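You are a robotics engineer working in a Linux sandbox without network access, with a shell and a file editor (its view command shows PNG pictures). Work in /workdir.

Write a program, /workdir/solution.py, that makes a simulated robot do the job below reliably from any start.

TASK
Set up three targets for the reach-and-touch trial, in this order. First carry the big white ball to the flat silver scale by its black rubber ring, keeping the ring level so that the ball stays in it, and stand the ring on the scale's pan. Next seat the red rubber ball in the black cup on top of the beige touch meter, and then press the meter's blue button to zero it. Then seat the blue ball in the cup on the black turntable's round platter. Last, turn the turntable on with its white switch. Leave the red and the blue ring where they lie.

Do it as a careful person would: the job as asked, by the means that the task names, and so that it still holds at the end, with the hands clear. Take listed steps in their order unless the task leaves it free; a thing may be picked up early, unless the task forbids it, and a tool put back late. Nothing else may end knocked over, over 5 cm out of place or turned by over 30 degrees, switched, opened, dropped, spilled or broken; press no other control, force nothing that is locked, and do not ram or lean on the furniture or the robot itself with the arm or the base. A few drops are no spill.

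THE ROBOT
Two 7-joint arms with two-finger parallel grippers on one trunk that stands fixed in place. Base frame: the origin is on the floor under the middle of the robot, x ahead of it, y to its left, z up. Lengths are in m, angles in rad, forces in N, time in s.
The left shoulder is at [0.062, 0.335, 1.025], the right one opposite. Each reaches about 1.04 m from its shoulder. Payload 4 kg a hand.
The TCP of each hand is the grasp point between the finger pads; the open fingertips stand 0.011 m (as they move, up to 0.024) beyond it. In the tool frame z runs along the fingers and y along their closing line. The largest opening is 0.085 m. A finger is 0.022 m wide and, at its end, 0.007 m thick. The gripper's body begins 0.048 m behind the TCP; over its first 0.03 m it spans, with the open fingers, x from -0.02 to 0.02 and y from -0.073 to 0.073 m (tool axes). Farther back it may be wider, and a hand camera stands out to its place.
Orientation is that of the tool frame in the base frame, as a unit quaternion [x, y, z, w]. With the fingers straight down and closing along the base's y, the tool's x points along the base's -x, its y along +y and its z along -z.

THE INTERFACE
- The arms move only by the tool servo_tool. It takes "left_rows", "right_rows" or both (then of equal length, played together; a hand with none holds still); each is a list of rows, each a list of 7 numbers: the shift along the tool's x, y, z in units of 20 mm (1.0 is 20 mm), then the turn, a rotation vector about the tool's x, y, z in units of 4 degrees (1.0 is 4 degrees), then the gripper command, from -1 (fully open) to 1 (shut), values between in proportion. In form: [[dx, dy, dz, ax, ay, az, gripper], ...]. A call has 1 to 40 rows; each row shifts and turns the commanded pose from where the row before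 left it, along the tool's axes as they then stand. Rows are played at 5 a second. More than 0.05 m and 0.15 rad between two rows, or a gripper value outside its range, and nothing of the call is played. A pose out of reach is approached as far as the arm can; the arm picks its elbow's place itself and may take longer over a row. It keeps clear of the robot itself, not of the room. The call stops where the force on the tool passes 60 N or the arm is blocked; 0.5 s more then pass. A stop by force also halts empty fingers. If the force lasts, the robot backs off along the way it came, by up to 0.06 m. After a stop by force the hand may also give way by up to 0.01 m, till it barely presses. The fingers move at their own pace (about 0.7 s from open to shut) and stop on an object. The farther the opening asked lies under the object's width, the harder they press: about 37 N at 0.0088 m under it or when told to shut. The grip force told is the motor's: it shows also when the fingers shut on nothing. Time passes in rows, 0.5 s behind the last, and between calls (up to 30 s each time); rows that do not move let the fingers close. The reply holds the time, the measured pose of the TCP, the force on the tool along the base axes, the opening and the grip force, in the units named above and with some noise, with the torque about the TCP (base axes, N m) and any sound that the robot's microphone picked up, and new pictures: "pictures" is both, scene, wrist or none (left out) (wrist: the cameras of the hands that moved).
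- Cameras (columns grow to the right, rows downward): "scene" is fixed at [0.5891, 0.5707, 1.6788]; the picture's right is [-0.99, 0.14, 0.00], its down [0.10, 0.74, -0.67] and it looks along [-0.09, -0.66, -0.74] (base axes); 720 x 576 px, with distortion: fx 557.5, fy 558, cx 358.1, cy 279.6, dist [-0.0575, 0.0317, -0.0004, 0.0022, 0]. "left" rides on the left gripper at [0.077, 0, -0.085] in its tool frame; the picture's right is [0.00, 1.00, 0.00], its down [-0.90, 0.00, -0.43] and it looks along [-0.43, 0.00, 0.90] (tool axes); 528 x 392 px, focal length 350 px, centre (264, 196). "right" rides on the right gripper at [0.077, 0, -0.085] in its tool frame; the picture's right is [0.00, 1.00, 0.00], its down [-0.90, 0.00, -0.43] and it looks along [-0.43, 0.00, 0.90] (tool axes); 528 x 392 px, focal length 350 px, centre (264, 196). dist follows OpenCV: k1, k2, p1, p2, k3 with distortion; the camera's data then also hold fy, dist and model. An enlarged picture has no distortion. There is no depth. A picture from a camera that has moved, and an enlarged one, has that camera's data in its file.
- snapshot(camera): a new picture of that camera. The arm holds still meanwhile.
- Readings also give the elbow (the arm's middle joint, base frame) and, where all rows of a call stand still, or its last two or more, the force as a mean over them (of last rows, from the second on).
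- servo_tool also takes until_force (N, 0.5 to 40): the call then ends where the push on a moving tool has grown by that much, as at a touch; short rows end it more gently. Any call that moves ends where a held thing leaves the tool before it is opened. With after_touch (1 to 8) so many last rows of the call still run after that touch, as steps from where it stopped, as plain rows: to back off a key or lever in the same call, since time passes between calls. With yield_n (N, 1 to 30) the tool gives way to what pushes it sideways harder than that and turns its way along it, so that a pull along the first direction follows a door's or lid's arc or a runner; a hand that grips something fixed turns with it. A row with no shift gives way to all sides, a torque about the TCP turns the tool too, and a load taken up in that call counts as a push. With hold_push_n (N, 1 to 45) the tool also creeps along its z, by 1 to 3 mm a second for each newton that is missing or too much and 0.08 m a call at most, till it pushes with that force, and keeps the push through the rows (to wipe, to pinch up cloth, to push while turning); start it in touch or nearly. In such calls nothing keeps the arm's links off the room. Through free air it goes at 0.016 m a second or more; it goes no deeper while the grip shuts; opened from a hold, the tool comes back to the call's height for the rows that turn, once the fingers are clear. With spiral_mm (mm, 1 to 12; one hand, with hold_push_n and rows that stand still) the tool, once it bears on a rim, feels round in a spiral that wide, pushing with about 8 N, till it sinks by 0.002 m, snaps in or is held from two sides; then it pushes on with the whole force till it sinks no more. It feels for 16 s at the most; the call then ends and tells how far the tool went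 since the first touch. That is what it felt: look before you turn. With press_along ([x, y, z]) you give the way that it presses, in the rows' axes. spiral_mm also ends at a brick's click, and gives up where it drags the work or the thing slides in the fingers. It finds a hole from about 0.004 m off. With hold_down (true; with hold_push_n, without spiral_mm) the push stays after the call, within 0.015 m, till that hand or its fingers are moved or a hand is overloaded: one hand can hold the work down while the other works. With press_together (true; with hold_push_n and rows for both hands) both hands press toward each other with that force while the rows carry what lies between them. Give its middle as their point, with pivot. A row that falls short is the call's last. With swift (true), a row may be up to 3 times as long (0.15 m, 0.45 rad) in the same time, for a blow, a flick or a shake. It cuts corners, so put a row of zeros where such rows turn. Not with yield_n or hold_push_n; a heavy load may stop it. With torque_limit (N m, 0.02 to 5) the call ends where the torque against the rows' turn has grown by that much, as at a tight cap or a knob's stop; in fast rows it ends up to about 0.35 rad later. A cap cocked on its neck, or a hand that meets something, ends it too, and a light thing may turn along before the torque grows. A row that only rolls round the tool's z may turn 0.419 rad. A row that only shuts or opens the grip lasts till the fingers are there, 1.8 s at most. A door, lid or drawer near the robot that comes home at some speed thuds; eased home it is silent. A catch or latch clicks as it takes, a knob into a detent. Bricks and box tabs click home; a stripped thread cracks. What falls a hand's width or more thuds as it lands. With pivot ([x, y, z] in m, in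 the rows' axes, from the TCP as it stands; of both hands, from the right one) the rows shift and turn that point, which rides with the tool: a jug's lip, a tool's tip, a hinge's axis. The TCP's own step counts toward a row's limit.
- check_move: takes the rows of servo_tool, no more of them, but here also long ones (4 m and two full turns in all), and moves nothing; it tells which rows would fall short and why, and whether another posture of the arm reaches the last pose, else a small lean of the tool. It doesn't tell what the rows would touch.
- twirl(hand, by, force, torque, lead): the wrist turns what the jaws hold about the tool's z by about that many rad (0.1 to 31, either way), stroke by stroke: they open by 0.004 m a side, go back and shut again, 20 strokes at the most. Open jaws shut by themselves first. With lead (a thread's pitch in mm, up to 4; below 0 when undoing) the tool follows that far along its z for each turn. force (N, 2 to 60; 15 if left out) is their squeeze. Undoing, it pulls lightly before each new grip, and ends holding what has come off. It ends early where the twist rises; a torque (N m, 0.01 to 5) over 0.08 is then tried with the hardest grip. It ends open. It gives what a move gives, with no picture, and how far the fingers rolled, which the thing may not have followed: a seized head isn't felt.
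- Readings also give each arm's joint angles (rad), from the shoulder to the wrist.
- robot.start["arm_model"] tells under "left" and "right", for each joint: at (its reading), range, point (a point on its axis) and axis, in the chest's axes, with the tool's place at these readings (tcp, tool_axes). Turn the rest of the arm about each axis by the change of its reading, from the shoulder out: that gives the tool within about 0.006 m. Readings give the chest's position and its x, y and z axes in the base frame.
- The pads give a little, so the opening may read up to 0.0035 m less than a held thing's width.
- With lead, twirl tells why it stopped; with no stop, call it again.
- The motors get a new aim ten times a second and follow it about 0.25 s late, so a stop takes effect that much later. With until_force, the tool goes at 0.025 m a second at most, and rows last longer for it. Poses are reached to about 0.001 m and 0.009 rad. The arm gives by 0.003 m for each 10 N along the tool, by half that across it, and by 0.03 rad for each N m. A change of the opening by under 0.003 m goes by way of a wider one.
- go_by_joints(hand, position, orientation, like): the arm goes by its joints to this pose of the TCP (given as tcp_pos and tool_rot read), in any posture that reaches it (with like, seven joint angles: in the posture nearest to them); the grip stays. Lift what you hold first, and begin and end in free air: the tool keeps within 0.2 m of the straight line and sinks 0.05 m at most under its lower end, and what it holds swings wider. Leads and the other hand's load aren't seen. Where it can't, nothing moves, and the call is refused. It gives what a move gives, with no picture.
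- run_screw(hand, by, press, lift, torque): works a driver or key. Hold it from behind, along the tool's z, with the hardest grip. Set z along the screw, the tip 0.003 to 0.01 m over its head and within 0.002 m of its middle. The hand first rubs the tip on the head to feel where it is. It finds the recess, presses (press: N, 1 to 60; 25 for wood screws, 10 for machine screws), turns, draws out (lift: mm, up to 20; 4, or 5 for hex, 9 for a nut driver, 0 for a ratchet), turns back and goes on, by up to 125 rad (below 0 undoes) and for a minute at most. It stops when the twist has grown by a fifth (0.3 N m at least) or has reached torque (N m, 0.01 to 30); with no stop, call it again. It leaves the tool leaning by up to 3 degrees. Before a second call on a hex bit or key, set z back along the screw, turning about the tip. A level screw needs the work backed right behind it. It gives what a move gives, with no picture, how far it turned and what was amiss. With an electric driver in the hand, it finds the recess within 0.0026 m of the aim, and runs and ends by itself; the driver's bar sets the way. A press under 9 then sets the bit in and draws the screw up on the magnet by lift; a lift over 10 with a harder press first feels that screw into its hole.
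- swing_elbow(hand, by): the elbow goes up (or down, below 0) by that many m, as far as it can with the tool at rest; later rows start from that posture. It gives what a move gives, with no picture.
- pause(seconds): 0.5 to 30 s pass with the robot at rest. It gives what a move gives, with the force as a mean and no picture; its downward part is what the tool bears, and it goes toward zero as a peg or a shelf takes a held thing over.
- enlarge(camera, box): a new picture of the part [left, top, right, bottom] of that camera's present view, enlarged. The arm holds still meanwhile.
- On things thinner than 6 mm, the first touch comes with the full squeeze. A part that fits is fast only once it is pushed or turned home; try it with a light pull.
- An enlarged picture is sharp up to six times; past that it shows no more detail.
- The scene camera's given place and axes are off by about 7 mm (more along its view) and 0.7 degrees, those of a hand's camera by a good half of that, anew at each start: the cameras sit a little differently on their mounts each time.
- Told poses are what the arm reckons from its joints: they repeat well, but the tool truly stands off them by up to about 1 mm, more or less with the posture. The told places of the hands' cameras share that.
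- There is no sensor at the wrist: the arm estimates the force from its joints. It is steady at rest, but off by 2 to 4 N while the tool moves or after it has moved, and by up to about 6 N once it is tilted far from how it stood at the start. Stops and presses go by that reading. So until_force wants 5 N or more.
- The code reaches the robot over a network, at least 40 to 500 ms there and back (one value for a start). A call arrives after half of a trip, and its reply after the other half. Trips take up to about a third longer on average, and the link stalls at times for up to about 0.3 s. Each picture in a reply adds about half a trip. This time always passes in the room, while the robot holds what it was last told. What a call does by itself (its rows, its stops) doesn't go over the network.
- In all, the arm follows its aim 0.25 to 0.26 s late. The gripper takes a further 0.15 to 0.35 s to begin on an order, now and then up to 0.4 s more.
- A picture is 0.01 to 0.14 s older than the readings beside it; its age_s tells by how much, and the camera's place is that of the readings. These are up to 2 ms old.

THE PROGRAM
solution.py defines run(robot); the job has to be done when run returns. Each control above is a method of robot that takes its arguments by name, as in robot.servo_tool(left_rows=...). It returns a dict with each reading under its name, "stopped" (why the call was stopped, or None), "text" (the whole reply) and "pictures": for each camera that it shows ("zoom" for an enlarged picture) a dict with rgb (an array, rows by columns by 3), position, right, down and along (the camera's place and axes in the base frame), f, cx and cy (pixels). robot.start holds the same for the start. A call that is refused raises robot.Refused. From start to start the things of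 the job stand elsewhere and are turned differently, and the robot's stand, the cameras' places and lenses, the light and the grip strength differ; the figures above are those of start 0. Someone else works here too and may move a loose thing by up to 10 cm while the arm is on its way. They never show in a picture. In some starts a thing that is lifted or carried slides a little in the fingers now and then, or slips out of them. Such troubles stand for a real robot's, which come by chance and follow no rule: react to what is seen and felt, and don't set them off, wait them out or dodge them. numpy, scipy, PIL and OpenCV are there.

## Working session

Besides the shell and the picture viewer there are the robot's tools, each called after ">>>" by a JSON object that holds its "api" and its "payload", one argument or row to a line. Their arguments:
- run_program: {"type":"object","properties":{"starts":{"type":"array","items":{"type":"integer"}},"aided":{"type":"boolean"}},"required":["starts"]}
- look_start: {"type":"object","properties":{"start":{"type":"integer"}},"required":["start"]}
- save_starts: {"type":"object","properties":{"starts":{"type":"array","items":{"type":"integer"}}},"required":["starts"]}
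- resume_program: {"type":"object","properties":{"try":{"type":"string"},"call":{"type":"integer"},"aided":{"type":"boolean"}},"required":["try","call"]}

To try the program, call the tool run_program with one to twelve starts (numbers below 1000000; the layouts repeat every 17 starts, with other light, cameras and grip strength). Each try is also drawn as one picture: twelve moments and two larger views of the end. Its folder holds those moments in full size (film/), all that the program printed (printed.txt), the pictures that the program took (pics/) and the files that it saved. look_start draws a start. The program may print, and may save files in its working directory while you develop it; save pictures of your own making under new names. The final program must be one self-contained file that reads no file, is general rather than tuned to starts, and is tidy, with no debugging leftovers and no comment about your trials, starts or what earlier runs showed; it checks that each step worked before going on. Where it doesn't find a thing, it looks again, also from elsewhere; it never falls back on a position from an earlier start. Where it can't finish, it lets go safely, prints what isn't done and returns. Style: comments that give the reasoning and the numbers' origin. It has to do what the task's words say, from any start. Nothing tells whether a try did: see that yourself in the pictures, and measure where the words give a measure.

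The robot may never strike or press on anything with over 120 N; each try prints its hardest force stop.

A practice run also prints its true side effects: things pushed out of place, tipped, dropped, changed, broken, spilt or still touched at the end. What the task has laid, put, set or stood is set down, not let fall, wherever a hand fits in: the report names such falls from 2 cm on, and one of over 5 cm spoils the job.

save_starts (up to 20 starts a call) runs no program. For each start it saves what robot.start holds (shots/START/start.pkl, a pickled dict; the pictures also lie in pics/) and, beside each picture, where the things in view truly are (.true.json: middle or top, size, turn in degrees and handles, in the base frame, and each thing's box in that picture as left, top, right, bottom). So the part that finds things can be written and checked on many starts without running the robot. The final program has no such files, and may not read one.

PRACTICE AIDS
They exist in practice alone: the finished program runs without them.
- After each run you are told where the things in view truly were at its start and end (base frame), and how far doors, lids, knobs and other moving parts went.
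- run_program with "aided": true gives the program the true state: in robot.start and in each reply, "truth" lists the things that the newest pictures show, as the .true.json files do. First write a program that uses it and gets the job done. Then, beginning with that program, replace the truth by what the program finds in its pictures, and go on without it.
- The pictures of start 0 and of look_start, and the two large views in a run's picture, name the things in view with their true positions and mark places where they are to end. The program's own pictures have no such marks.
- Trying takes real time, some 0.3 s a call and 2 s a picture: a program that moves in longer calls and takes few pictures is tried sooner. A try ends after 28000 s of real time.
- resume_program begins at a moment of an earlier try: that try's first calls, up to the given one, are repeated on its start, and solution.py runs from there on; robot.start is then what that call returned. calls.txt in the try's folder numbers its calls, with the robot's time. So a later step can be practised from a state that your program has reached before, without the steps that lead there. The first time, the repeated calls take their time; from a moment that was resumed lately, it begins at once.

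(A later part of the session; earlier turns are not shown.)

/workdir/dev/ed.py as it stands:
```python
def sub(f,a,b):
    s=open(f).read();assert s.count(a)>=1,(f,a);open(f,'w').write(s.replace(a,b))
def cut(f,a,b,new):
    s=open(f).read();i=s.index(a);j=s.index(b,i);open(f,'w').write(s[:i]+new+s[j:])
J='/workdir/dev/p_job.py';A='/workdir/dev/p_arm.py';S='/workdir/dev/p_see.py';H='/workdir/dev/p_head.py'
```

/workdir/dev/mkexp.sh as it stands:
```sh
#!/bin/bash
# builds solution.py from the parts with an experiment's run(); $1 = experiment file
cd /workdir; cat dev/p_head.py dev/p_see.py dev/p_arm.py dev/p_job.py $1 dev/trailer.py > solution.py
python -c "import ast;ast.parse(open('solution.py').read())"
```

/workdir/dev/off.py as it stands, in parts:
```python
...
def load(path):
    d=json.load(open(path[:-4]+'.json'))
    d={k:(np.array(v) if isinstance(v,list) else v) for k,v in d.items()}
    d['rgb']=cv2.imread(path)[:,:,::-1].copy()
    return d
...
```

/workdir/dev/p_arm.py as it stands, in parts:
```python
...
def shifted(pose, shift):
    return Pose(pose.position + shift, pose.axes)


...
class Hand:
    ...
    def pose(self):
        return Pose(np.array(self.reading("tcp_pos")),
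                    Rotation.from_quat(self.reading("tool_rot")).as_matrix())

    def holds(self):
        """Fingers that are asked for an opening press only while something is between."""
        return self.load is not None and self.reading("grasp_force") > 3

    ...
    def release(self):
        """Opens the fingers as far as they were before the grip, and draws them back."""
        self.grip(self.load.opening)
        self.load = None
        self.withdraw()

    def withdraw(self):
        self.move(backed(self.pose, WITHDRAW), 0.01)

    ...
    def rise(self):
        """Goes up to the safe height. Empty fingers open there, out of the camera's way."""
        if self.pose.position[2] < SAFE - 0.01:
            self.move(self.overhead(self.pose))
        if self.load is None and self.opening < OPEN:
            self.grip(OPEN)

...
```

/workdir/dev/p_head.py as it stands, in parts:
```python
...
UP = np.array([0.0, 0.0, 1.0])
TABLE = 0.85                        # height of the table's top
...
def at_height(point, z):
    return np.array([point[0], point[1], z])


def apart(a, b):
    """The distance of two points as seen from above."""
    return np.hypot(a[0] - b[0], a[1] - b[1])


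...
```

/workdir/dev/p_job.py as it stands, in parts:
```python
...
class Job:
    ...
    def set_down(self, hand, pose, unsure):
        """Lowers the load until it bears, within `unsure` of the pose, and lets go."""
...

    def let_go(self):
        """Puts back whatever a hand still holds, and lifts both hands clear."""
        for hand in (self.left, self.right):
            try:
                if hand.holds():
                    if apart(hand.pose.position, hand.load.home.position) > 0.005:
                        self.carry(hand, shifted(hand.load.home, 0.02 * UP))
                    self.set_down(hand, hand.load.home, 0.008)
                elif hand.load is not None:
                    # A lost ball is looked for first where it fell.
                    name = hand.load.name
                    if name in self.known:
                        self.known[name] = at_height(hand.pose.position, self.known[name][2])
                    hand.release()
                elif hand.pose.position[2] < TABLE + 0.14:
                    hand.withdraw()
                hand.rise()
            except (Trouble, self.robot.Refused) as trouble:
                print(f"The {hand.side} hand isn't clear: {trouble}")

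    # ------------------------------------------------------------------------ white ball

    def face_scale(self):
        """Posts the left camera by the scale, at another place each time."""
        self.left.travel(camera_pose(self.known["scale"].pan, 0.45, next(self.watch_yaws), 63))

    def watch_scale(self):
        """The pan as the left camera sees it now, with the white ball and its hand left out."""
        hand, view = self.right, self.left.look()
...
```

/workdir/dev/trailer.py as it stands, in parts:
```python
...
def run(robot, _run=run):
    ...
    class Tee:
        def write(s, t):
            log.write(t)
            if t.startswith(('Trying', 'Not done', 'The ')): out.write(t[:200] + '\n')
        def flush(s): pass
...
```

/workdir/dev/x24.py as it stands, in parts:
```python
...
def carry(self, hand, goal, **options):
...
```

>>> {"api": "run_program", "payload": {
  "starts": [153,154,155,157,159,163,164,165],
  "aided": true
}}

```text
start 153: the program ran to its end; ended at 299 s after 156 calls; force stops 0; side effects: none; picture: runs/060_start153/film.png
truly, at the start (base frame, m): rubber ball ring middle [0.76, -0.32, 0.857], turned -90.0 degrees; bench scale pan top [0.538, -0.103, 0.868], turned -90.0 degrees; red ball middle [0.57, -0.28, 0.88], turned -90.0 degrees; touch meter seat top [0.81, -0.07, 0.917], turned -90.0 degrees; zero button middle [0.679, -0.115, 0.909], slid to -0.0 (shut 0.0, open 0.004); blue ball middle [0.53, 0.18, 0.878], turned -90.0 degrees; turntable cup top [0.825, 0.145, 0.914], turned -90.0 degrees; turntable switch middle [0.672, 0.27, 0.905], turned to -25.0 degrees (shut -25.0, open 25.0); rubber ball ring middle [0.53, 0.18, 0.857], turned -90.0 degrees
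truly, at the end (base frame, m): rubber ball ring middle [0.54, -0.103, 0.875], turned -115.0 degrees; red ball middle [0.57, -0.28, 0.88], turned -90.0 degrees; touch meter seat top [0.81, -0.07, 0.917], turned -90.0 degrees; zero button middle [0.679, -0.115, 0.909], slid to -0.0 (shut 0.0, open 0.004); blue ball middle [0.53, 0.18, 0.878], turned -90.0 degrees; turntable cup top [0.825, 0.145, 0.914], turned -90.0 degrees; turntable switch middle [0.672, 0.27, 0.905], turned to -25.0 degrees (shut -25.0, open 25.0); white ball middle [0.54, -0.103, 0.92], turned 97.0 degrees; bench scale middle [0.52, -0.103, 0.859], turned -90.0 degrees; bench scale tare button middle [0.434, -0.158, 0.869], slid to -0.0 (shut 0.0, open 0.002); rubber ball ring middle [0.57, -0.28, 0.857], turned -90.0 degrees; touch meter switch middle [0.683, -0.022, 0.91], turned to 25.0 degrees (shut -25.0, open 25.0); speed dial middle [0.678, 0.12, 0.91], turned to -50.0 degrees (shut -50.0, open 50.0); rubber ball ring middle [0.53, 0.18, 0.857], turned -90.0 degrees; touch meter cup middle [0.81, -0.07, 0.92], slid to 0.0 (shut -0.001, open 0.006); turntable platter middle [0.825, 0.182, 0.906], turned to 0.0 degrees (shut 0.0, open 360.0)
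truly, parts that move: zero button slides from 0 (shut) to 4 (open) mm: -0 at the start, -0 to -0 on the way, -0 at the end; turntable switch turns from -25 (shut) to 25 (open) degrees: -25 at the start, -25 to -25 on the way, -25 at the end; speed dial turns from -50 (shut) to 50 (open) degrees: -50 at the start, -50 to -50 on the way, -50 at the end; touch meter switch turns from -25 (shut) to 25 (open) degrees: 25 at the start, 25 to 25 on the way, 25 at the end; turntable platter turns from 0 (shut) to 360 (open) degrees: 0 at the start, 0 to 0 on the way, 0 at the end; touch meter cup slides from -1 (shut) to 6 (open) mm: 0 at the start, 0 to 0 on the way, 0 at the end; reset button slides from 0 (shut) to 4 (open) mm: -0 at the start, -0 to -0 on the way, -0 at the end; bench scale tare button slides from 0 (shut) to 2 (open) mm: -0 at the start, -0 to -0 on the way, -0 at the end
Trying to stand the white ball's ring on the scale: practice drop

start 154: the program ran to its end; ended at 306 s after 141 calls; force stops 0; side effects: none; picture: runs/060_start154/film.png
truly, at the start (base frame, m): rubber ball ring middle [0.71, -0.27, 0.857], turned -90.0 degrees; bench scale pan top [0.488, 0.068, 0.868], turned -90.0 degrees; red ball middle [0.52, -0.23, 0.88], turned -90.0 degrees; touch meter seat top [0.76, -0.02, 0.917], turned -90.0 degrees; zero button middle [0.629, -0.065, 0.909], slid to -0.0 (shut 0.0, open 0.004); blue ball middle [0.48, 0.23, 0.878], turned -90.0 degrees; turntable cup top [0.775, 0.195, 0.914], turned -90.0 degrees; turntable switch middle [0.622, 0.32, 0.905], turned to -25.0 degrees (shut -25.0, open 25.0); rubber ball ring middle [0.48, 0.23, 0.857], turned -90.0 degrees; speed dial middle [0.628, 0.17,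 0.91], turned to -50.0 degrees (shut -50.0, open 50.0); bench scale middle [0.47, 0.068, 0.859], turned -90.0 degrees; bench scale tare button middle [0.384, 0.013, 0.869], slid to -0.0 (shut 0.0, open 0.002); touch meter switch middle [0.633, 0.028, 0.91], turned to 25.0 degrees (shut -25.0, open 25.0)
truly, at the end (base frame, m): rubber ball ring middle [0.492, 0.069, 0.875], turned -102.0 degrees; red ball middle [0.52, -0.23, 0.88], turned -90.0 degrees; touch meter seat top [0.76, -0.02, 0.917], turned -90.0 degrees; zero button middle [0.629, -0.065, 0.909], slid to -0.0 (shut 0.0, open 0.004); blue ball middle [0.48, 0.23, 0.878], turned -90.0 degrees; turntable cup top [0.775, 0.195, 0.914], turned -90.0 degrees; turntable switch middle [0.622, 0.32, 0.905], turned to -25.0 degrees (shut -25.0, open 25.0); white ball middle [0.492, 0.069, 0.92], turned -77.0 degrees; bench scale middle [0.47, 0.068, 0.859], turned -90.0 degrees; touch meter switch middle [0.633, 0.028, 0.91], turned to 25.0 degrees (shut -25.0, open 25.0); bench scale tare button middle [0.384, 0.013, 0.869], slid to -0.0 (shut 0.0, open 0.002); speed dial middle [0.628, 0.17, 0.91], turned to -50.0 degrees (shut -50.0, open 50.0); rubber ball ring middle [0.48, 0.23, 0.857], turned -90.0 degrees; touch meter cup middle [0.76, -0.02, 0.92], slid to 0.0 (shut -0.001, open 0.006); rubber ball ring middle [0.52, -0.23, 0.857], turned -90.0 degrees; turntable platter middle [0.775, 0.232, 0.906], turned to 0.0 degrees (shut 0.0, open 360.0)
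truly, parts that move: zero button slides from 0 (shut) to 4 (open) mm: -0 at the start, -0 to -0 on the way, -0 at the end; turntable switch turns from -25 (shut) to 25 (open) degrees: -25 at the start, -25 to -25 on the way, -25 at the end; speed dial turns from -50 (shut) to 50 (open) degrees: -50 at the start, -50 to -50 on the way, -50 at the end; bench scale tare button slides from 0 (shut) to 2 (open) mm: -0 at the start, -0 to -0 on the way, -0 at the end; touch meter switch turns from -25 (shut) to 25 (open) degrees: 25 at the start, 25 to 25 on the way, 25 at the end; turntable platter turns from 0 (shut) to 360 (open) degrees: 0 at the start, 0 to 0 on the way, 0 at the end; touch meter cup slides from -1 (shut) to 6 (open) mm: 0 at the start, 0 to 0 on the way, 0 at the end; reset button slides from 0 (shut) to 4 (open) mm: -0 at the start, -0 to -0 on the way, -0 at the end
Trying to stand the white ball's ring on the scale: practice drop

start 155: the program ran to its end; ended at 256 s after 135 calls; force stops 0; side effects: none; picture: runs/060_start155/film.png
truly, at the start (base frame, m): rubber ball ring middle [0.66, -0.37, 0.857], turned -90.0 degrees; bench scale pan top [0.438, -0.075, 0.868], turned -90.0 degrees; red ball middle [0.47, -0.33, 0.88], turned -90.0 degrees; touch meter seat top [0.71, -0.12, 0.917], turned -90.0 degrees; zero button middle [0.579, -0.165, 0.909], slid to -0.0 (shut 0.0, open 0.004); blue ball middle [0.43, 0.13, 0.878], turned -90.0 degrees; turntable cup top [0.725, 0.095, 0.914], turned -90.0 degrees; turntable switch middle [0.572, 0.22, 0.905], turned to -25.0 degrees (shut -25.0, open 25.0); rubber ball ring middle [0.43, 0.13, 0.857], turned -90.0 degrees; speed dial middle [0.578, 0.07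, 0.91], turned to -50.0 degrees (shut -50.0, open 50.0); bench scale middle [0.42, -0.075, 0.859], turned -90.0 degrees; bench scale tare button middle [0.334, -0.13, 0.869], slid to -0.0 (shut 0.0, open 0.002); touch meter switch middle [0.583, -0.072, 0.91], turned to 25.0 degrees (shut -25.0, open 25.0)
truly, at the end (base frame, m): rubber ball ring middle [0.44, -0.074, 0.875], turned -89.0 degrees; red ball middle [0.47, -0.33, 0.88], turned -90.0 degrees; touch meter seat top [0.71, -0.12, 0.917], turned -90.0 degrees; zero button middle [0.579, -0.165, 0.909], slid to -0.0 (shut 0.0, open 0.004); blue ball middle [0.43, 0.13, 0.878], turned -90.0 degrees; turntable cup top [0.725, 0.095, 0.914], turned -90.0 degrees; turntable switch middle [0.572, 0.22, 0.905], turned to -25.0 degrees (shut -25.0, open 25.0); white ball middle [0.44, -0.074, 0.92], turned -74.0 degrees; bench scale middle [0.42, -0.075, 0.859], turned -90.0 degrees; touch meter switch middle [0.583, -0.072, 0.91], turned to 25.0 degrees (shut -25.0, open 25.0); bench scale tare button middle [0.334, -0.13, 0.869], slid to -0.0 (shut 0.0, open 0.002); speed dial middle [0.578, 0.07, 0.91], turned to -50.0 degrees (shut -50.0, open 50.0); rubber ball ring middle [0.43, 0.13, 0.857], turned -90.0 degrees; rubber ball ring middle [0.47, -0.33, 0.857], turned -90.0 degrees; touch meter cup middle [0.71, -0.12, 0.92], slid to 0.0 (shut -0.001, open 0.006); turntable platter middle [0.725, 0.132, 0.906], turned to 0.0 degrees (shut 0.0, open 360.0)
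truly, parts that move: zero button slides from 0 (shut) to 4 (open) mm: -0 at the start, -0 to -0 on the way, -0 at the end; turntable switch turns from -25 (shut) to 25 (open) degrees: -25 at the start, -25 to -25 on the way, -25 at the end; speed dial turns from -50 (shut) to 50 (open) degrees: -50 at the start, -50 to -50 on the way, -50 at the end; bench scale tare button slides from 0 (shut) to 2 (open) mm: -0 at the start, -0 to -0 on the way, -0 at the end; touch meter switch turns from -25 (shut) to 25 (open) degrees: 25 at the start, 25 to 25 on the way, 25 at the end; turntable platter turns from 0 (shut) to 360 (open) degrees: 0 at the start, 0 to 0 on the way, 0 at the end; touch meter cup slides from -1 (shut) to 6 (open) mm: 0 at the start, 0 to 0 on the way, 0 at the end; roll timer switch turns from -25 (shut) to 25 (open) degrees: -25 at the start, -25 to -25 on the way, -25 at the end
Trying to stand the white ball's ring on the scale: practice drop

start 157: the program ran to its end; ended at 250 s after 135 calls; force stops 0; side effects: none; picture: runs/060_start157/film.png
truly, at the start (base frame, m): rubber ball ring middle [0.71, -0.32, 0.857], turned -90.0 degrees; bench scale pan top [0.488, -0.14, 0.868], turned -90.0 degrees; red ball middle [0.52, -0.28, 0.88], turned -90.0 degrees; touch meter seat top [0.76, -0.07, 0.917], turned -90.0 degrees; zero button middle [0.629, -0.115, 0.909], slid to -0.0 (shut 0.0, open 0.004); blue ball middle [0.48, 0.18, 0.878], turned -90.0 degrees; turntable cup top [0.775, 0.145, 0.914], turned -90.0 degrees; turntable switch middle [0.622, 0.27, 0.905], turned to -25.0 degrees (shut -25.0, open 25.0); bench scale tare button middle [0.384, -0.195, 0.869], slid to -0.0 (shut 0.0, open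 0.002); rubber ball ring middle [0.48, 0.18, 0.857], turned -90.0 degrees; bench scale middle [0.47, -0.14, 0.859], turned -90.0 degrees; speed dial middle [0.628, 0.12, 0.91], turned to -50.0 degrees (shut -50.0, open 50.0); rubber ball ring middle [0.52, -0.28, 0.857], turned -90.0 degrees; touch meter switch middle [0.633, -0.022, 0.91], turned to 25.0 degrees (shut -25.0, open 25.0); touch probe middle [0.46, 0.369, 0.86], turned -90.0 degrees; white ball middle [0.71, -0.32, 0.902], turned -90.0 degrees
truly, at the end (base frame, m): rubber ball ring middle [0.488, -0.137, 0.875], turned -128.0 degrees; red ball middle [0.52, -0.28, 0.88], turned -90.0 degrees; touch meter seat top [0.76, -0.07, 0.917], turned -90.0 degrees; zero button middle [0.629, -0.115, 0.909], slid to -0.0 (shut 0.0, open 0.004); blue ball middle [0.48, 0.18, 0.878], turned -90.0 degrees; turntable cup top [0.775, 0.145, 0.914], turned -90.0 degrees; turntable switch middle [0.622, 0.27, 0.905], turned to -25.0 degrees (shut -25.0, open 25.0); white ball middle [0.488, -0.137, 0.92], turned -104.0 degrees; bench scale tare button middle [0.384, -0.195, 0.869], slid to -0.0 (shut 0.0, open 0.002); bench scale middle [0.47, -0.14, 0.859], turned -90.0 degrees; rubber ball ring middle [0.52, -0.28, 0.857], turned -90.0 degrees; touch meter switch middle [0.633, -0.022, 0.91], turned to 25.0 degrees (shut -25.0, open 25.0); speed dial middle [0.628, 0.12, 0.91], turned to -50.0 degrees (shut -50.0, open 50.0); rubber ball ring middle [0.48, 0.18, 0.857], turned -90.0 degrees; touch meter cup middle [0.76, -0.07, 0.92], slid to 0.0 (shut -0.001, open 0.006); turntable platter middle [0.775, 0.182, 0.906], turned to 0.0 degrees (shut 0.0, open 360.0)
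truly, parts that move: zero button slides from 0 (shut) to 4 (open) mm: -0 at the start, -0 to -0 on the way, -0 at the end; turntable switch turns from -25 (shut) to 25 (open) degrees: -25 at the start, -25 to -25 on the way, -25 at the end; bench scale tare button slides from 0 (shut) to 2 (open) mm: -0 at the start, -0 to -0 on the way, -0 at the end; speed dial turns from -50 (shut) to 50 (open) degrees: -50 at the start, -50 to -50 on the way, -50 at the end; touch meter switch turns from -25 (shut) to 25 (open) degrees: 25 at the start, 25 to 25 on the way, 25 at the end; turntable platter turns from 0 (shut) to 360 (open) degrees: 0 at the start, 0 to 0 on the way, 0 at the end; touch meter cup slides from -1 (shut) to 6 (open) mm: 0 at the start, 0 to 0 on the way, 0 at the end; reset button slides from 0 (shut) to 4 (open) mm: -0 at the start, -0 to -0 on the way, -0 at the end
Trying to stand the white ball's ring on the scale: practice drop

start 159: the program ran to its end; ended at 258 s after 140 calls; force stops 0; side effects: none; picture: runs/060_start159/film.png
truly, at the start (base frame, m): rubber ball ring middle [0.76, -0.27, 0.857], turned -90.0 degrees; bench scale pan top [0.538, 0.022, 0.868], turned -90.0 degrees; red ball middle [0.57, -0.23, 0.88], turned -90.0 degrees; touch meter seat top [0.81, -0.02, 0.917], turned -90.0 degrees; zero button middle [0.679, -0.065, 0.909], slid to -0.0 (shut 0.0, open 0.004); blue ball middle [0.53, 0.23, 0.878], turned -90.0 degrees; turntable cup top [0.825, 0.195, 0.914], turned -90.0 degrees; turntable switch middle [0.672, 0.32, 0.905], turned to -25.0 degrees (shut -25.0, open 25.0); bench scale tare button middle [0.434, -0.033, 0.869], slid to -0.0 (shut 0.0, open 0.002); bench scale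 middle [0.52, 0.022, 0.859], turned -90.0 degrees; rubber ball ring middle [0.53, 0.23, 0.857], turned -90.0 degrees; speed dial middle [0.678, 0.17, 0.91], turned to -50.0 degrees (shut -50.0, open 50.0); touch meter switch middle [0.683, 0.028, 0.91], turned to 25.0 degrees (shut -25.0, open 25.0)
truly, at the end (base frame, m): rubber ball ring middle [0.539, 0.023, 0.875], turned -98.0 degrees; red ball middle [0.57, -0.23, 0.88], turned -90.0 degrees; touch meter seat top [0.81, -0.02, 0.917], turned -90.0 degrees; zero button middle [0.679, -0.065, 0.909], slid to -0.0 (shut 0.0, open 0.004); blue ball middle [0.53, 0.23, 0.878], turned -90.0 degrees; turntable cup top [0.825, 0.195, 0.914], turned -90.0 degrees; turntable switch middle [0.672, 0.32, 0.905], turned to -25.0 degrees (shut -25.0, open 25.0); white ball middle [0.539, 0.023, 0.92], turned -106.0 degrees; bench scale middle [0.52, 0.022, 0.859], turned -90.0 degrees; bench scale tare button middle [0.434, -0.033, 0.869], slid to -0.0 (shut 0.0, open 0.002); touch meter switch middle [0.683, 0.028, 0.91], turned to 25.0 degrees (shut -25.0, open 25.0); speed dial middle [0.678, 0.17, 0.91], turned to -50.0 degrees (shut -50.0, open 50.0); rubber ball ring middle [0.53, 0.23, 0.857], turned -90.0 degrees; rubber ball ring middle [0.57, -0.23, 0.857], turned -90.0 degrees; touch meter cup middle [0.81, -0.02, 0.92], slid to 0.0 (shut -0.001, open 0.006); turntable platter middle [0.825, 0.232, 0.906], turned to 0.0 degrees (shut 0.0, open 360.0)
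truly, parts that move: zero button slides from 0 (shut) to 4 (open) mm: -0 at the start, -0 to -0 on the way, -0 at the end; turntable switch turns from -25 (shut) to 25 (open) degrees: -25 at the start, -25 to -25 on the way, -25 at the end; bench scale tare button slides from 0 (shut) to 2 (open) mm: -0 at the start, -0 to -0 on the way, -0 at the end; speed dial turns from -50 (shut) to 50 (open) degrees: -50 at the start, -50 to -50 on the way, -50 at the end; touch meter switch turns from -25 (shut) to 25 (open) degrees: 25 at the start, 25 to 25 on the way, 25 at the end; turntable platter turns from 0 (shut) to 360 (open) degrees: 0 at the start, 0 to 0 on the way, 0 at the end; touch meter cup slides from -1 (shut) to 6 (open) mm: 0 at the start, 0 to 0 on the way, 0 at the end; reset button slides from 0 (shut) to 4 (open) mm: -0 at the start, -0 to -0 on the way, -0 at the end
Trying to stand the white ball's ring on the scale: practice drop

start 163: the program ran to its end; ended at 248 s after 137 calls; force stops 0; side effects: none; picture: runs/060_start163/film.png
truly, at the start (base frame, m): rubber ball ring middle [0.76, -0.32, 0.857], turned -90.0 degrees; bench scale pan top [0.538, -0.095, 0.868], turned -90.0 degrees; red ball middle [0.57, -0.28, 0.88], turned -90.0 degrees; touch meter seat top [0.81, -0.07, 0.917], turned -90.0 degrees; zero button middle [0.679, -0.115, 0.909], slid to -0.0 (shut 0.0, open 0.004); blue ball middle [0.53, 0.18, 0.878], turned -90.0 degrees; turntable cup top [0.825, 0.145, 0.914], turned -90.0 degrees; turntable switch middle [0.672, 0.27, 0.905], turned to -25.0 degrees (shut -25.0, open 25.0); rubber ball ring middle [0.53, 0.18, 0.857], turned -90.0 degrees; speed dial middle [0.678, 0.12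, 0.91], turned to -50.0 degrees (shut -50.0, open 50.0); touch meter switch middle [0.683, -0.022, 0.91], turned to 25.0 degrees (shut -25.0, open 25.0); bench scale middle [0.52, -0.095, 0.859], turned -90.0 degrees; bench scale tare button middle [0.434, -0.15, 0.869], slid to -0.0 (shut 0.0, open 0.002); touch probe middle [0.51, 0.414, 0.86], turned -90.0 degrees
truly, at the end (base frame, m): rubber ball ring middle [0.538, -0.093, 0.875], turned -94.0 degrees; red ball middle [0.57, -0.28, 0.88], turned -90.0 degrees; touch meter seat top [0.81, -0.07, 0.917], turned -90.0 degrees; zero button middle [0.679, -0.115, 0.909], slid to -0.0 (shut 0.0, open 0.004); blue ball middle [0.53, 0.18, 0.878], turned -90.0 degrees; turntable cup top [0.825, 0.145, 0.914], turned -90.0 degrees; turntable switch middle [0.672, 0.27, 0.905], turned to -25.0 degrees (shut -25.0, open 25.0); white ball middle [0.538, -0.093, 0.92], turned -134.0 degrees; bench scale middle [0.52, -0.095, 0.859], turned -90.0 degrees; bench scale tare button middle [0.434, -0.15, 0.869], slid to -0.0 (shut 0.0, open 0.002); rubber ball ring middle [0.57, -0.28, 0.857], turned -90.0 degrees; touch meter switch middle [0.683, -0.022, 0.91], turned to 25.0 degrees (shut -25.0, open 25.0); speed dial middle [0.678, 0.12, 0.91], turned to -50.0 degrees (shut -50.0, open 50.0); rubber ball ring middle [0.53, 0.18, 0.857], turned -90.0 degrees; touch meter cup middle [0.81, -0.07, 0.92], slid to 0.0 (shut -0.001, open 0.006); turntable platter middle [0.825, 0.182, 0.906], turned to 0.0 degrees (shut 0.0, open 360.0)
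truly, parts that move: zero button slides from 0 (shut) to 4 (open) mm: -0 at the start, -0 to -0 on the way, -0 at the end; turntable switch turns from -25 (shut) to 25 (open) degrees: -25 at the start, -25 to -25 on the way, -25 at the end; speed dial turns from -50 (shut) to 50 (open) degrees: -50 at the start, -50 to -50 on the way, -50 at the end; touch meter switch turns from -25 (shut) to 25 (open) degrees: 25 at the start, 25 to 25 on the way, 25 at the end; bench scale tare button slides from 0 (shut) to 2 (open) mm: -0 at the start, -0 to -0 on the way, -0 at the end; turntable platter turns from 0 (shut) to 360 (open) degrees: 0 at the start, 0 to 0 on the way, 0 at the end; touch meter cup slides from -1 (shut) to 6 (open) mm: 0 at the start, 0 to 0 on the way, 0 at the end; reset button slides from 0 (shut) to 4 (open) mm: -0 at the start, -0 to -0 on the way, -0 at the end
Trying to stand the white ball's ring on the scale: practice drop

start 164: the program ran to its end; ended at 275 s after 134 calls; force stops 0; side effects: none; picture: runs/060_start164/film.png
truly, at the start (base frame, m): rubber ball ring middle [0.71, -0.27, 0.857], turned -90.0 degrees; bench scale pan top [0.488, 0.065, 0.868], turned -90.0 degrees; red ball middle [0.52, -0.23, 0.88], turned -90.0 degrees; touch meter seat top [0.76, -0.02, 0.917], turned -90.0 degrees; zero button middle [0.629, -0.065, 0.909], slid to -0.0 (shut 0.0, open 0.004); blue ball middle [0.48, 0.23, 0.878], turned -90.0 degrees; turntable cup top [0.775, 0.195, 0.914], turned -90.0 degrees; turntable switch middle [0.622, 0.32, 0.905], turned to -25.0 degrees (shut -25.0, open 25.0); rubber ball ring middle [0.48, 0.23, 0.857], turned -90.0 degrees; speed dial middle [0.628, 0.17,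 0.91], turned to -50.0 degrees (shut -50.0, open 50.0); bench scale middle [0.47, 0.065, 0.859], turned -90.0 degrees; bench scale tare button middle [0.384, 0.01, 0.869], slid to -0.0 (shut 0.0, open 0.002); touch meter switch middle [0.633, 0.028, 0.91], turned to 25.0 degrees (shut -25.0, open 25.0)
truly, at the end (base frame, m): rubber ball ring middle [0.49, 0.071, 0.875], turned -106.0 degrees; bench scale pan top [0.488, 0.065, 0.868], turned -90.0 degrees; red ball middle [0.52, -0.23, 0.88], turned -90.0 degrees; touch meter seat top [0.76, -0.02, 0.917], turned -90.0 degrees; zero button middle [0.629, -0.065, 0.909], slid to -0.0 (shut 0.0, open 0.004); blue ball middle [0.48, 0.23, 0.878], turned -90.0 degrees; turntable cup top [0.775, 0.195, 0.914], turned -90.0 degrees; turntable switch middle [0.622, 0.32, 0.905], turned to -25.0 degrees (shut -25.0, open 25.0); white ball middle [0.49, 0.071, 0.92], turned -83.0 degrees; bench scale middle [0.47, 0.065, 0.859], turned -90.0 degrees; touch meter switch middle [0.633, 0.028, 0.91], turned to 25.0 degrees (shut -25.0, open 25.0); bench scale tare button middle [0.384, 0.01, 0.869], slid to -0.0 (shut 0.0, open 0.002); speed dial middle [0.628, 0.17, 0.91], turned to -50.0 degrees (shut -50.0, open 50.0); rubber ball ring middle [0.48, 0.23, 0.857], turned -90.0 degrees; touch meter cup middle [0.76, -0.02, 0.92], slid to 0.0 (shut -0.001, open 0.006); rubber ball ring middle [0.52, -0.23, 0.857], turned -90.0 degrees
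truly, parts that move: zero button slides from 0 (shut) to 4 (open) mm: -0 at the start, -0 to -0 on the way, -0 at the end; turntable switch turns from -25 (shut) to 25 (open) degrees: -25 at the start, -25 to -25 on the way, -25 at the end; speed dial turns from -50 (shut) to 50 (open) degrees: -50 at the start, -50 to -50 on the way, -50 at the end; bench scale tare button slides from 0 (shut) to 2 (open) mm: -0 at the start, -0 to -0 on the way, -0 at the end; touch meter switch turns from -25 (shut) to 25 (open) degrees: 25 at the start, 25 to 25 on the way, 25 at the end; turntable platter turns from 0 (shut) to 360 (open) degrees: 0 at the start, 0 to 0 on the way, 0 at the end; touch meter cup slides from -1 (shut) to 6 (open) mm: 0 at the start, 0 to 0 on the way, 0 at the end; reset button slides from 0 (shut) to 4 (open) mm: -0 at the start, -0 to -0 on the way, -0 at the end
Trying to stand the white ball's ring on the scale: practice drop
The right hand isn't clear: the right hand was stopped: stopped in row 3 (right hand): the held thing left the tool; the commanded pose is now the measured one
Trying to stand the white ball's ring on the scale: the right hand has lost its load

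start 165: the program ran to its end; ended at 317 s after 132 calls; force stops 0; side effects: none; picture: runs/060_start165/film.png
truly, at the start (base frame, m): rubber ball ring middle [0.76, -0.27, 0.857], turned -90.0 degrees; bench scale pan top [0.538, 0.016, 0.868], turned -90.0 degrees; red ball middle [0.57, -0.23, 0.88], turned -90.0 degrees; touch meter seat top [0.81, -0.02, 0.917], turned -90.0 degrees; zero button middle [0.679, -0.065, 0.909], slid to -0.0 (shut 0.0, open 0.004); blue ball middle [0.53, 0.23, 0.878], turned -90.0 degrees; turntable cup top [0.825, 0.195, 0.914], turned -90.0 degrees; turntable switch middle [0.672, 0.32, 0.905], turned to -25.0 degrees (shut -25.0, open 25.0); rubber ball ring middle [0.53, 0.23, 0.857], turned -90.0 degrees; speed dial middle [0.678, 0.17, 0.91], turned to -50.0 degrees (shut -50.0, open 50.0); bench scale middle [0.52, 0.016, 0.859], turned -90.0 degrees; bench scale tare button middle [0.434, -0.039, 0.869], slid to -0.0 (shut 0.0, open 0.002); touch meter switch middle [0.683, 0.028, 0.91], turned to 25.0 degrees (shut -25.0, open 25.0)
truly, at the end (base frame, m): rubber ball ring middle [0.541, 0.016, 0.875], turned -95.0 degrees; red ball middle [0.57, -0.23, 0.88], turned -90.0 degrees; touch meter seat top [0.81, -0.02, 0.917], turned -90.0 degrees; zero button middle [0.679, -0.065, 0.909], slid to -0.0 (shut 0.0, open 0.004); blue ball middle [0.53, 0.23, 0.878], turned -90.0 degrees; turntable cup top [0.825, 0.195, 0.914], turned -90.0 degrees; turntable switch middle [0.672, 0.32, 0.905], turned to -25.0 degrees (shut -25.0, open 25.0); white ball middle [0.541, 0.016, 0.92], turned -106.0 degrees; bench scale middle [0.52, 0.016, 0.859], turned -90.0 degrees; bench scale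 tare button middle [0.434, -0.039, 0.869], slid to -0.0 (shut 0.0, open 0.002); touch meter switch middle [0.683, 0.028, 0.91], turned to 25.0 degrees (shut -25.0, open 25.0); speed dial middle [0.678, 0.17, 0.91], turned to -50.0 degrees (shut -50.0, open 50.0); rubber ball ring middle [0.53, 0.23, 0.857], turned -90.0 degrees; rubber ball ring middle [0.57, -0.23, 0.857], turned -90.0 degrees; touch meter cup middle [0.81, -0.02, 0.92], slid to 0.0 (shut -0.001, open 0.006); turntable platter middle [0.825, 0.232, 0.906], turned to 0.0 degrees (shut 0.0, open 360.0)
truly, parts that move: zero button slides from 0 (shut) to 4 (open) mm: -0 at the start, -0 to -0 on the way, -0 at the end; turntable switch turns from -25 (shut) to 25 (open) degrees: -25 at the start, -25 to -25 on the way, -25 at the end; speed dial turns from -50 (shut) to 50 (open) degrees: -50 at the start, -50 to -50 on the way, -50 at the end; bench scale tare button slides from 0 (shut) to 2 (open) mm: -0 at the start, -0 to -0 on the way, -0 at the end; touch meter switch turns from -25 (shut) to 25 (open) degrees: 25 at the start, 25 to 25 on the way, 25 at the end; turntable platter turns from 0 (shut) to 360 (open) degrees: 0 at the start, 0 to 0 on the way, 0 at the end; touch meter cup slides from -1 (shut) to 6 (open) mm: 0 at the start, 0 to 0 on the way, 0 at the end; reset button slides from 0 (shut) to 4 (open) mm: -0 at the start, -0 to -0 on the way, -0 at the end
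Trying to stand the white ball's ring on the scale: the right hand was stopped: stopped in row 7 (right hand): the held thing left the tool; the commanded pose is now the measured one
```

```bash
cd /workdir; cat > dev/r.sh <<'E'
#!/bin/bash
for d in /workdir/runs/$1_start*; do echo "== ${d##*/}"; sed 's/ q\[.*//' $d/log.txt | grep -E "EXPDROP|RINGS|ROLL|FETCH|CARRY|DOWN|Trying|The |Not done|ONPAN|Trace" | cut -c1-${2:-135} | awk '!(/RINGS/ && /\[\]$/)' | head -${3:-30}; done
E
chmod +x dev/r.sh; dev/r.sh 060; sed 's/ q\[.*//' runs/060_start164/log.txt | cut -c1-170 | sed -n '/^RING /,/RINGS/p' | head -50
```

```text
== 060_start153
CARRY z 0.9347070107468124
EXPDROP white 0.35 [ 0.6771 -0.2606  0.9354] 69
Trying to stand the white ball's ring on the scale: practice drop
RINGS [ 0.8527 -0.2141  0.9   ] [array([ 0.6798, -0.2504,  0.857 ])]
ROLL [ 0.8527 -0.2141  0.9   ] [ 0.7989 -0.2254  0.9   ] [ 0.6798 -0.2504  0.85  ] 45
RINGS [ 0.7983 -0.2261  0.9   ] [array([ 0.6789, -0.2504,  0.857 ])]
ROLL [ 0.7983 -0.2261  0.9   ] [ 0.7563 -0.2346  0.9   ] [ 0.6789 -0.2504  0.85  ] 45
RINGS [ 0.7558 -0.2343  0.9   ] [array([ 0.6793, -0.2504,  0.857 ])]
ROLL [ 0.7558 -0.2343  0.9   ] [ 0.6989 -0.2463  0.9   ] [ 0.6793 -0.2504  0.85  ] 45
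CARRY z 0.9397070107468124
DOWN True [ 0.0005 -0.001   0.0015]
ONPAN 0.9444444444444444 [ 0.0004 -0.0028 -0.0039] [ 0.0024 -0.0009  0.0481]
== 060_start154
CARRY z 0.9497070107468124
EXPDROP white 0.0 [ 0.7082 -0.2901  0.9488] 85
Trying to stand the white ball's ring on the scale: practice drop
RINGS [ 0.7047 -0.1531  0.9   ] [array([ 0.712 , -0.2687,  0.857 ])]
ROLL [ 0.7047 -0.1531  0.9   ] [ 0.707  -0.1899  0.9   ] [ 0.712  -0.2687  0.85  ] 45
RINGS [ 0.7072 -0.1901  0.9   ] [array([ 0.7121, -0.2682,  0.857 ])]
ROLL [ 0.7072 -0.1901  0.9   ] [ 0.7109 -0.2482  0.9   ] [ 0.7121 -0.2682  0.85  ] 45
CARRY z 0.9497070107468124
DOWN True [ 0.0003 -0.0008  0.0003]
ONPAN 0.9305555555555556 [0.0012 0.0017 0.0018] [0.0012 0.0037 0.0538]
== 060_start155
CARRY z 0.9497070107468124
EXPDROP white 0.0 [ 0.6585 -0.3904  0.9489] 85
Trying to stand the white ball's ring on the scale: practice drop
RINGS [ 0.6637 -0.2508  0.9   ] [array([ 0.6629, -0.3788,  0.857 ])]
ROLL [ 0.6637 -0.2508  0.9   ] [ 0.6634 -0.2998  0.9   ] [ 0.6629 -0.3788  0.85  ] 45
RINGS [ 0.6639 -0.2959  0.9   ] [array([ 0.6636, -0.3693,  0.857 ])]
ROLL [ 0.6639 -0.2959  0.9   ] [ 0.6637 -0.3493  0.9   ] [ 0.6636 -0.3693  0.85  ] 45
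CARRY z 0.9497070107468124
DOWN True [ 0.0002 -0.0005  0.0007]
ONPAN 0.9305555555555556 [0.0006 0.001  0.0011] [0.0006 0.0029 0.0531]
== 060_start157
CARRY z 0.9297070107468124
EXPDROP white 0.22 [ 0.6567 -0.3012  0.9285] 77
Trying to stand the white ball's ring on the scale: practice drop
RINGS [ 0.6624 -0.1999  0.9   ] [array([ 0.6638, -0.292 ,  0.857 ])]
ROLL [ 0.6624 -0.1999  0.9   ] [ 0.6626 -0.213   0.9   ] [ 0.6638 -0.292   0.85  ] 45
RINGS [ 0.6624 -0.213   0.9   ] [array([ 0.6634, -0.292 ,  0.857 ])]
ROLL [ 0.6624 -0.213   0.9   ] [ 0.6631 -0.272   0.9   ] [ 0.6634 -0.292   0.85  ] 45
CARRY z 0.9347070107468124
DOWN True [ 0.0002 -0.0009  0.0005]
ONPAN 0.9444444444444444 [-0.0002  0.001   0.0003] [-0.0001  0.0009  0.0523]
== 060_start159
CARRY z 0.9497070107468124
EXPDROP white 0.09 [ 0.7352 -0.2628  0.9503] 75
Trying to stand the white ball's ring on the scale: practice drop
RINGS [ 0.7626 -0.1556  0.9   ] [array([ 0.7375, -0.2609,  0.857 ])]
ROLL [ 0.7626 -0.1556  0.9   ] [ 0.7558 -0.184   0.9   ] [ 0.7375 -0.2609  0.85  ] 45
RINGS [ 0.755  -0.1834  0.9   ] [array([ 0.738 , -0.2602,  0.857 ])]
ROLL [ 0.755  -0.1834  0.9   ] [ 0.7424 -0.2406  0.9   ] [ 0.738  -0.2602  0.85  ] 45
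CARRY z 0.9497070107468124
DOWN True [ 0.0007 -0.0004  0.0002]
ONPAN 0.9027777777777778 [-0.0006  0.0052  0.0115] [-0.0026  0.0052  0.0635]
== 060_start163
CARRY z 0.9397070107468124
EXPDROP white 0.0 [ 0.7548 -0.3393  0.9392] 75
Trying to stand the white ball's ring on the scale: practice drop
RINGS [ 0.8206 -0.2163  0.9   ] [array([ 0.7523, -0.329 ,  0.857 ])]
ROLL [ 0.8206 -0.2163  0.9   ] [ 0.7932 -0.2614  0.9   ] [ 0.7523 -0.329   0.85  ] 45
RINGS [ 0.7934 -0.2607  0.9   ] [array([ 0.7541, -0.3255,  0.857 ])]
ROLL [ 0.7934 -0.2607  0.9   ] [ 0.7645 -0.3084  0.9   ] [ 0.7541 -0.3255  0.85  ] 45
CARRY z 0.9347070107468124
DOWN True [-0.0005 -0.0008  0.0014]
ONPAN 0.9305555555555556 [-0.0014 -0.0019 -0.0023] [-0.0013  0.0001  0.0497]
== 060_start164
CARRY z 0.9497070107468124
EXPDROP white 0.38 [ 0.6241 -0.1629  0.9493] 83
Trying to stand the white ball's ring on the scale: practice drop
CARRY z 0.9519
The right hand isn't clear: the right hand was stopped: stopped in row 3 (right hand): the held thing left the tool; the commanded pose
Trying to stand the white ball's ring on the scale: the right hand has lost its load
CARRY z 0.9497070107468124
DOWN True [ 0.0005 -0.0007  0.002 ]
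ONPAN 0.9444444444444444 [ 0.002   0.0045 -0.0031] [0.002  0.0065 0.0489]
== 060_start165
CARRY z 0.9497070107468124
Trying to stand the white ball's ring on the scale: the right hand was stopped: stopped in row 7 (right hand): the held thing left the 
RINGS [ 0.8208 -0.1539  0.9   ] [array([ 0.761 , -0.2722,  0.857 ])]
ROLL [ 0.8208 -0.1539  0.9   ] [ 0.7967 -0.2017  0.9   ] [ 0.761  -0.2722  0.85  ] 45
RINGS [ 0.7965 -0.2015  0.9   ] [array([ 0.7612, -0.272 ,  0.857 ])]
ROLL [ 0.7965 -0.2015  0.9   ] [ 0.7701 -0.2541  0.9   ] [ 0.7612 -0.272   0.85  ] 45
CARRY z 0.9497070107468124
DOWN True [ 0.0005 -0.0008 -0.0002]
ONPAN 0.8888888888888888 [ 0.0021 -0.0042 -0.0053] [ 0.0021 -0.0022  0.0467]
RING 0.0123 [-0.0004 -0.0004  0.0001] 0.0748 12.1
  39 servo r t97.7 p[0.7089, -0.2908, 0.8667] w0.0748 g29.6 F[-2.0, 1.5, -1.1]
CARRY z 0.9497070107468124
  40 servo r t100.4 p[0.7091, -0.2896, 0.9491] w0.0748 g29.2 F[-0.8, 0.7, -3.9]
      truth white ball [ 0.711 -0.267  0.905] -> [ 0.711 -0.266  0.987]
  41 servo r t107.3 p[0.6241, -0.1629, 0.9493] w0.0748 g29.5 F[-1.6, 2.9, -2.5]
      truth white ball [ 0.711 -0.266  0.987] -> [ 0.627 -0.139  0.987]
EXPDROP white 0.38 [ 0.6241 -0.1629  0.9493] 83
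  42 servo r t109.2 p[0.6196, -0.1559, 0.9517] w0.082 g13.5 F[-0.1, -2.3, 2.3]
      truth white ball [ 0.627 -0.139  0.987] -> [ 0.625 -0.116  0.945]
  43 pause r t111.1 p[0.6195, -0.1557, 0.9519] w0.082 g13.2 F[-0.1, -2.1, 2.2]
Trying to stand the white ball's ring on the scale: practice drop
CARRY z 0.9519
  44 servo r t112.5 p[0.6335, -0.1763, 0.9485] w0.0768 g0.1 F[-1.2, -0.4, -2.4]
     > stopped in row 3 (right hand): the held thing left the tool; the commanded pose is now the measured one
      truth white ball [ 0.625 -0.116  0.945] -> [ 0.634 -0.15   0.902]
The right hand isn't clear: the right hand was stopped: stopped in row 3 (right hand): the held thing left the tool; the commanded pose is now the measured one
  45 go_by l t117.7 p[0.55, 0.4502, 1.1501] w0.0852 g0.0 F[-0.5, 0.6, 1.7]
  46 servo r t119.6 p[0.6313, -0.1753, 1.0899] w0.0768 g0.2 F[-1.2, 1.2, -2.2]
  47 go_by r t125.8 p[0.6777, -0.2737, 1.0898] w0.0768 g0.2 F[-2.1, 2.2, -0.1]
  48 servo r t126.8 p[0.6786, -0.2741, 1.0731] w0.0768 g0.0 F[-1.5, 1.2, 0.7]
  49 snapshot right
  50 servo r t128.8 p[0.6781, -0.2743, 1.0892] w0.0768 g0.2 F[-2.5, 1.6, -1.1]
  51 go_by r t131.4 p[0.6826, -0.2877, 1.0903] w0.0768 g0.1 F[-1.4, 1.3, -0.8]
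  52 servo r t132.5 p[0.6827, -0.2875, 1.0727] w0.0768 g0.0 F[-1.9, 0.1, -0.3]
  53 snapshot right
  54 servo r t134.4 p[0.6822, -0.2868, 1.0894] w0.0768 g0.0 F[-0.9, 2.0, -1.6]
  55 go_by r t136.6 p[0.6114, -0.1738, 1.0902] w0.0768 g0.0 F[-1.9, 1.1, 0.9]
  56 servo r t138.5 p[0.6108, -0.1722, 1.0728] w0.0768 g0.0 F[-1.5, 0.8, -0.1]
  57 snapshot right
  58 snapshot right
  59 servo r t141.1 p[0.6101, -0.1725, 1.0893] w0.0768 g0.0 F[-2.0, 1.1, -1.4]
  60 go_by r t143.8 p[0.5501, -0.1789, 1.0908] w0.0768 g0.1 F[-3.1, 1.6, -0.6]
  61 servo r t145.0 p[0.55, -0.1782, 1.0594] w0.0768 g0.1 F[-2.2, 1.9, 1.2]
  62 snapshot right
RINGS [ 0.6359 -0.1501  0.9   ] []
RING 0.0123 [ 0.0001 -0.0001  0.0002] 0.0752 14.5
  122 servo r t244.9 p[0.6393, -0.1702, 0.867] w0.0752 g30.1 F[-0.6, -0.3, -0.6]
CARRY z 0.9497070107468124
  123 servo r t247.6 p[0.6395, -0.1707, 0.9497] w0.0752 g29.7 F[-1.3, 0.2, -4.8]
      truth white ball [ 0.635 -0.146  0.905] -> [ 0.635 -0.147  0.987]
  124 servo r t259.1 p[0.485, 0.046, 0.9505] w0.0644 g5.5 F[-2.4, 0.4, -2.8]
      truth white ball [ 0.635 -0.147  0.987] -> [0.493 0.091 0.982]
  125 snapshot left
SCALE 0.62 [0.4704 0.0655 0.868 ] 0
  126 servo r t261.8 p[0.4842, 0.0462, 0.9041] w0.0644 g5.7 F[-0.8, 1.3, -2.3]
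      truth white ball [0.493 0.091 0.982] -> [0.492 0.091 0.935]
  127 snapshot left
SCALE 0.74 [0.4704 0.0635 0.868 ] 0
  128 servo r t263.9 p[0.4854, 0.0469, 0.8982] w0.0644 g5.5 F[-2.0, 1.4, -1.3]
```

```bash
cd /workdir; sed 's/ q\[.*//' runs/060_start164/log.txt | cut -c1-170 | tail -28;  sed 's/ q\[.*//' runs/060_start164/log.txt | cut -c1-170 | sed -n '/^RINGS/,/^RING /p' | grep -v "servo\|go_by" | head -30; ls runs/060_start164/pics | tail -8
```

```text
      truth white ball [ 0.635 -0.146  0.905] -> [ 0.635 -0.147  0.987]
  124 servo r t259.1 p[0.485, 0.046, 0.9505] w0.0644 g5.5 F[-2.4, 0.4, -2.8]
      truth white ball [ 0.635 -0.147  0.987] -> [0.493 0.091 0.982]
  125 snapshot left
SCALE 0.62 [0.4704 0.0655 0.868 ] 0
  126 servo r t261.8 p[0.4842, 0.0462, 0.9041] w0.0644 g5.7 F[-0.8, 1.3, -2.3]
      truth white ball [0.493 0.091 0.982] -> [0.492 0.091 0.935]
  127 snapshot left
SCALE 0.74 [0.4704 0.0635 0.868 ] 0
  128 servo r t263.9 p[0.4854, 0.0469, 0.8982] w0.0644 g5.5 F[-2.0, 1.4, -1.3]
      truth white ball [0.492 0.091 0.936] -> [0.493 0.09  0.931]
  129 servo r t268.1 p[0.4854, 0.0453, 0.8867] w0.0644 g6.2 F[-0.7, -0.3, -1.8]
     > stopped in row 16 (right hand): the force on the tool changed by as much as was asked; the commanded pose now lies on the row's line, as far along as the tool g
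      truth white ball [0.493 0.09  0.931] -> [0.491 0.078 0.926]
DOWN True [ 0.0005 -0.0007  0.002 ]
  130 servo r t269.6 p[0.4854, 0.0453, 0.8867] w0.0848 g0.1 F[-0.8, 0.0, -2.3]
      truth white ball [0.491 0.078 0.926] -> [0.49  0.071 0.921]
  131 servo r t271.4 p[0.4783, 0.0055, 0.9062] w0.0848 g0.1 F[-0.9, 2.0, -3.1]
  132 servo r t273.7 p[0.4787, 0.0066, 1.0901] w0.0848 g0.1 F[-1.7, 0.3, -2.0]
  133 snapshot left
SCALE 0.8 [0.4704 0.0635 0.868 ] 0
  134 snapshot left
ONPAN 0.9444444444444444 [ 0.002   0.0045 -0.0031] [0.002  0.0065 0.0489]
Done: stand the white ball's ring on the scale
Done: seat the red ball on the meter
Done: zero the meter
Done: seat the blue ball on the turntable
Done: switch the turntable on
RINGS [ 0.6359 -0.1501  0.9   ] []
  66 snapshot right
RINGS [ 0.6359 -0.1501  0.9   ] []
  70 snapshot right
RINGS [ 0.6359 -0.1501  0.9   ] []
  74 snapshot right
  76 snapshot right
CAL [ 0.6355 -0.1505  0.9021] [-0.006   0.002   0.0052 -0.0025 -0.0039  0.    ] 2.5
  78 snapshot left
Trying to stand the white ball's ring on the scale: the right hand has lost its load
  85 snapshot right
  89 snapshot right
  90 snapshot right
  94 snapshot right
RINGS [ 0.6356 -0.1506  0.9   ] []
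  98 snapshot right
RINGS [ 0.6356 -0.1506  0.9   ] []
  102 snapshot right
RINGS [ 0.6356 -0.1506  0.9   ] []
  106 snapshot right
  108 snapshot right
CAL [ 0.6356 -0.1502  0.9021] [-0.0063  0.0022  0.0051 -0.0027 -0.0041 -0.    ] 2.7
  110 snapshot left
SCALE 0.83 [0.4704 0.0655 0.868 ] 0
ROOM 0.006944444444444444 [0.4849 0.046  0.8847] 80.0 1
ROOM 0.027777777777777776 [ 0.639  -0.1697  0.8667] 100.0 1
  113 snapshot right
CAL [ 0.6358 -0.1505  0.902 ] [-0.0062  0.002   0.0054 -0.0026 -0.0035 -0.0002] 2.8
  115 snapshot right
CAL [ 0.6357 -0.1505  0.902 ] [-0.0061  0.002   0.0052 -0.0026 -0.0038  0.    ] 2.8
155_left.json
155_left.png
157_left.json
157_left.png
164_left.json
164_left.png
165_left.json
165_left.png
```

```bash
cd /workdir; python - <<'E'
exec(open('dev/ed.py').read())
cut(J,"    def let_go(self):","    # ------------------------------------------------------------------------ white ball",'''    def free(self, hand):
        """Puts back whatever the hand still holds, and lifts it clear."""
        if hand.holds():
            if apart(hand.pose.position, hand.load.home.position) > 0.005:
                self.carry(hand, shifted(hand.load.home, 0.02 * UP))
            self.set_down(hand, hand.load.home, 0.008)
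        elif hand.load is not None:
            # A lost ball is looked for first where it fell.
            name = hand.load.name
            if name in self.known:
                self.known[name] = at_height(hand.pose.position, self.known[name][2])
            hand.release()
        elif hand.pose.position[2] < TABLE + 0.14:
            hand.withdraw()
        hand.rise()

    def let_go(self):
        """Frees both hands. That takes a second go if a load slips out on its way back."""
        for hand in (self.left, self.right):
            for _ in range(3):
                try:
                    self.free(hand)
                    break
                except (Trouble, self.robot.Refused) as trouble:
                    print(f"Freeing the {hand.side} hand: {trouble}")

''')
E
sed -i "s/'Trying', 'Not done', 'The '/'Trying', 'Not done', 'Freeing'/" dev/trailer.py; sed -i 's/|The |/|Freeing|/' dev/r.sh
sed -i 's/^LO, HI = .*/LO, HI = 0.3, 1.0/' dev/x24.py; dev/mkexp.sh dev/x24.py
```

```text
(no output)
```

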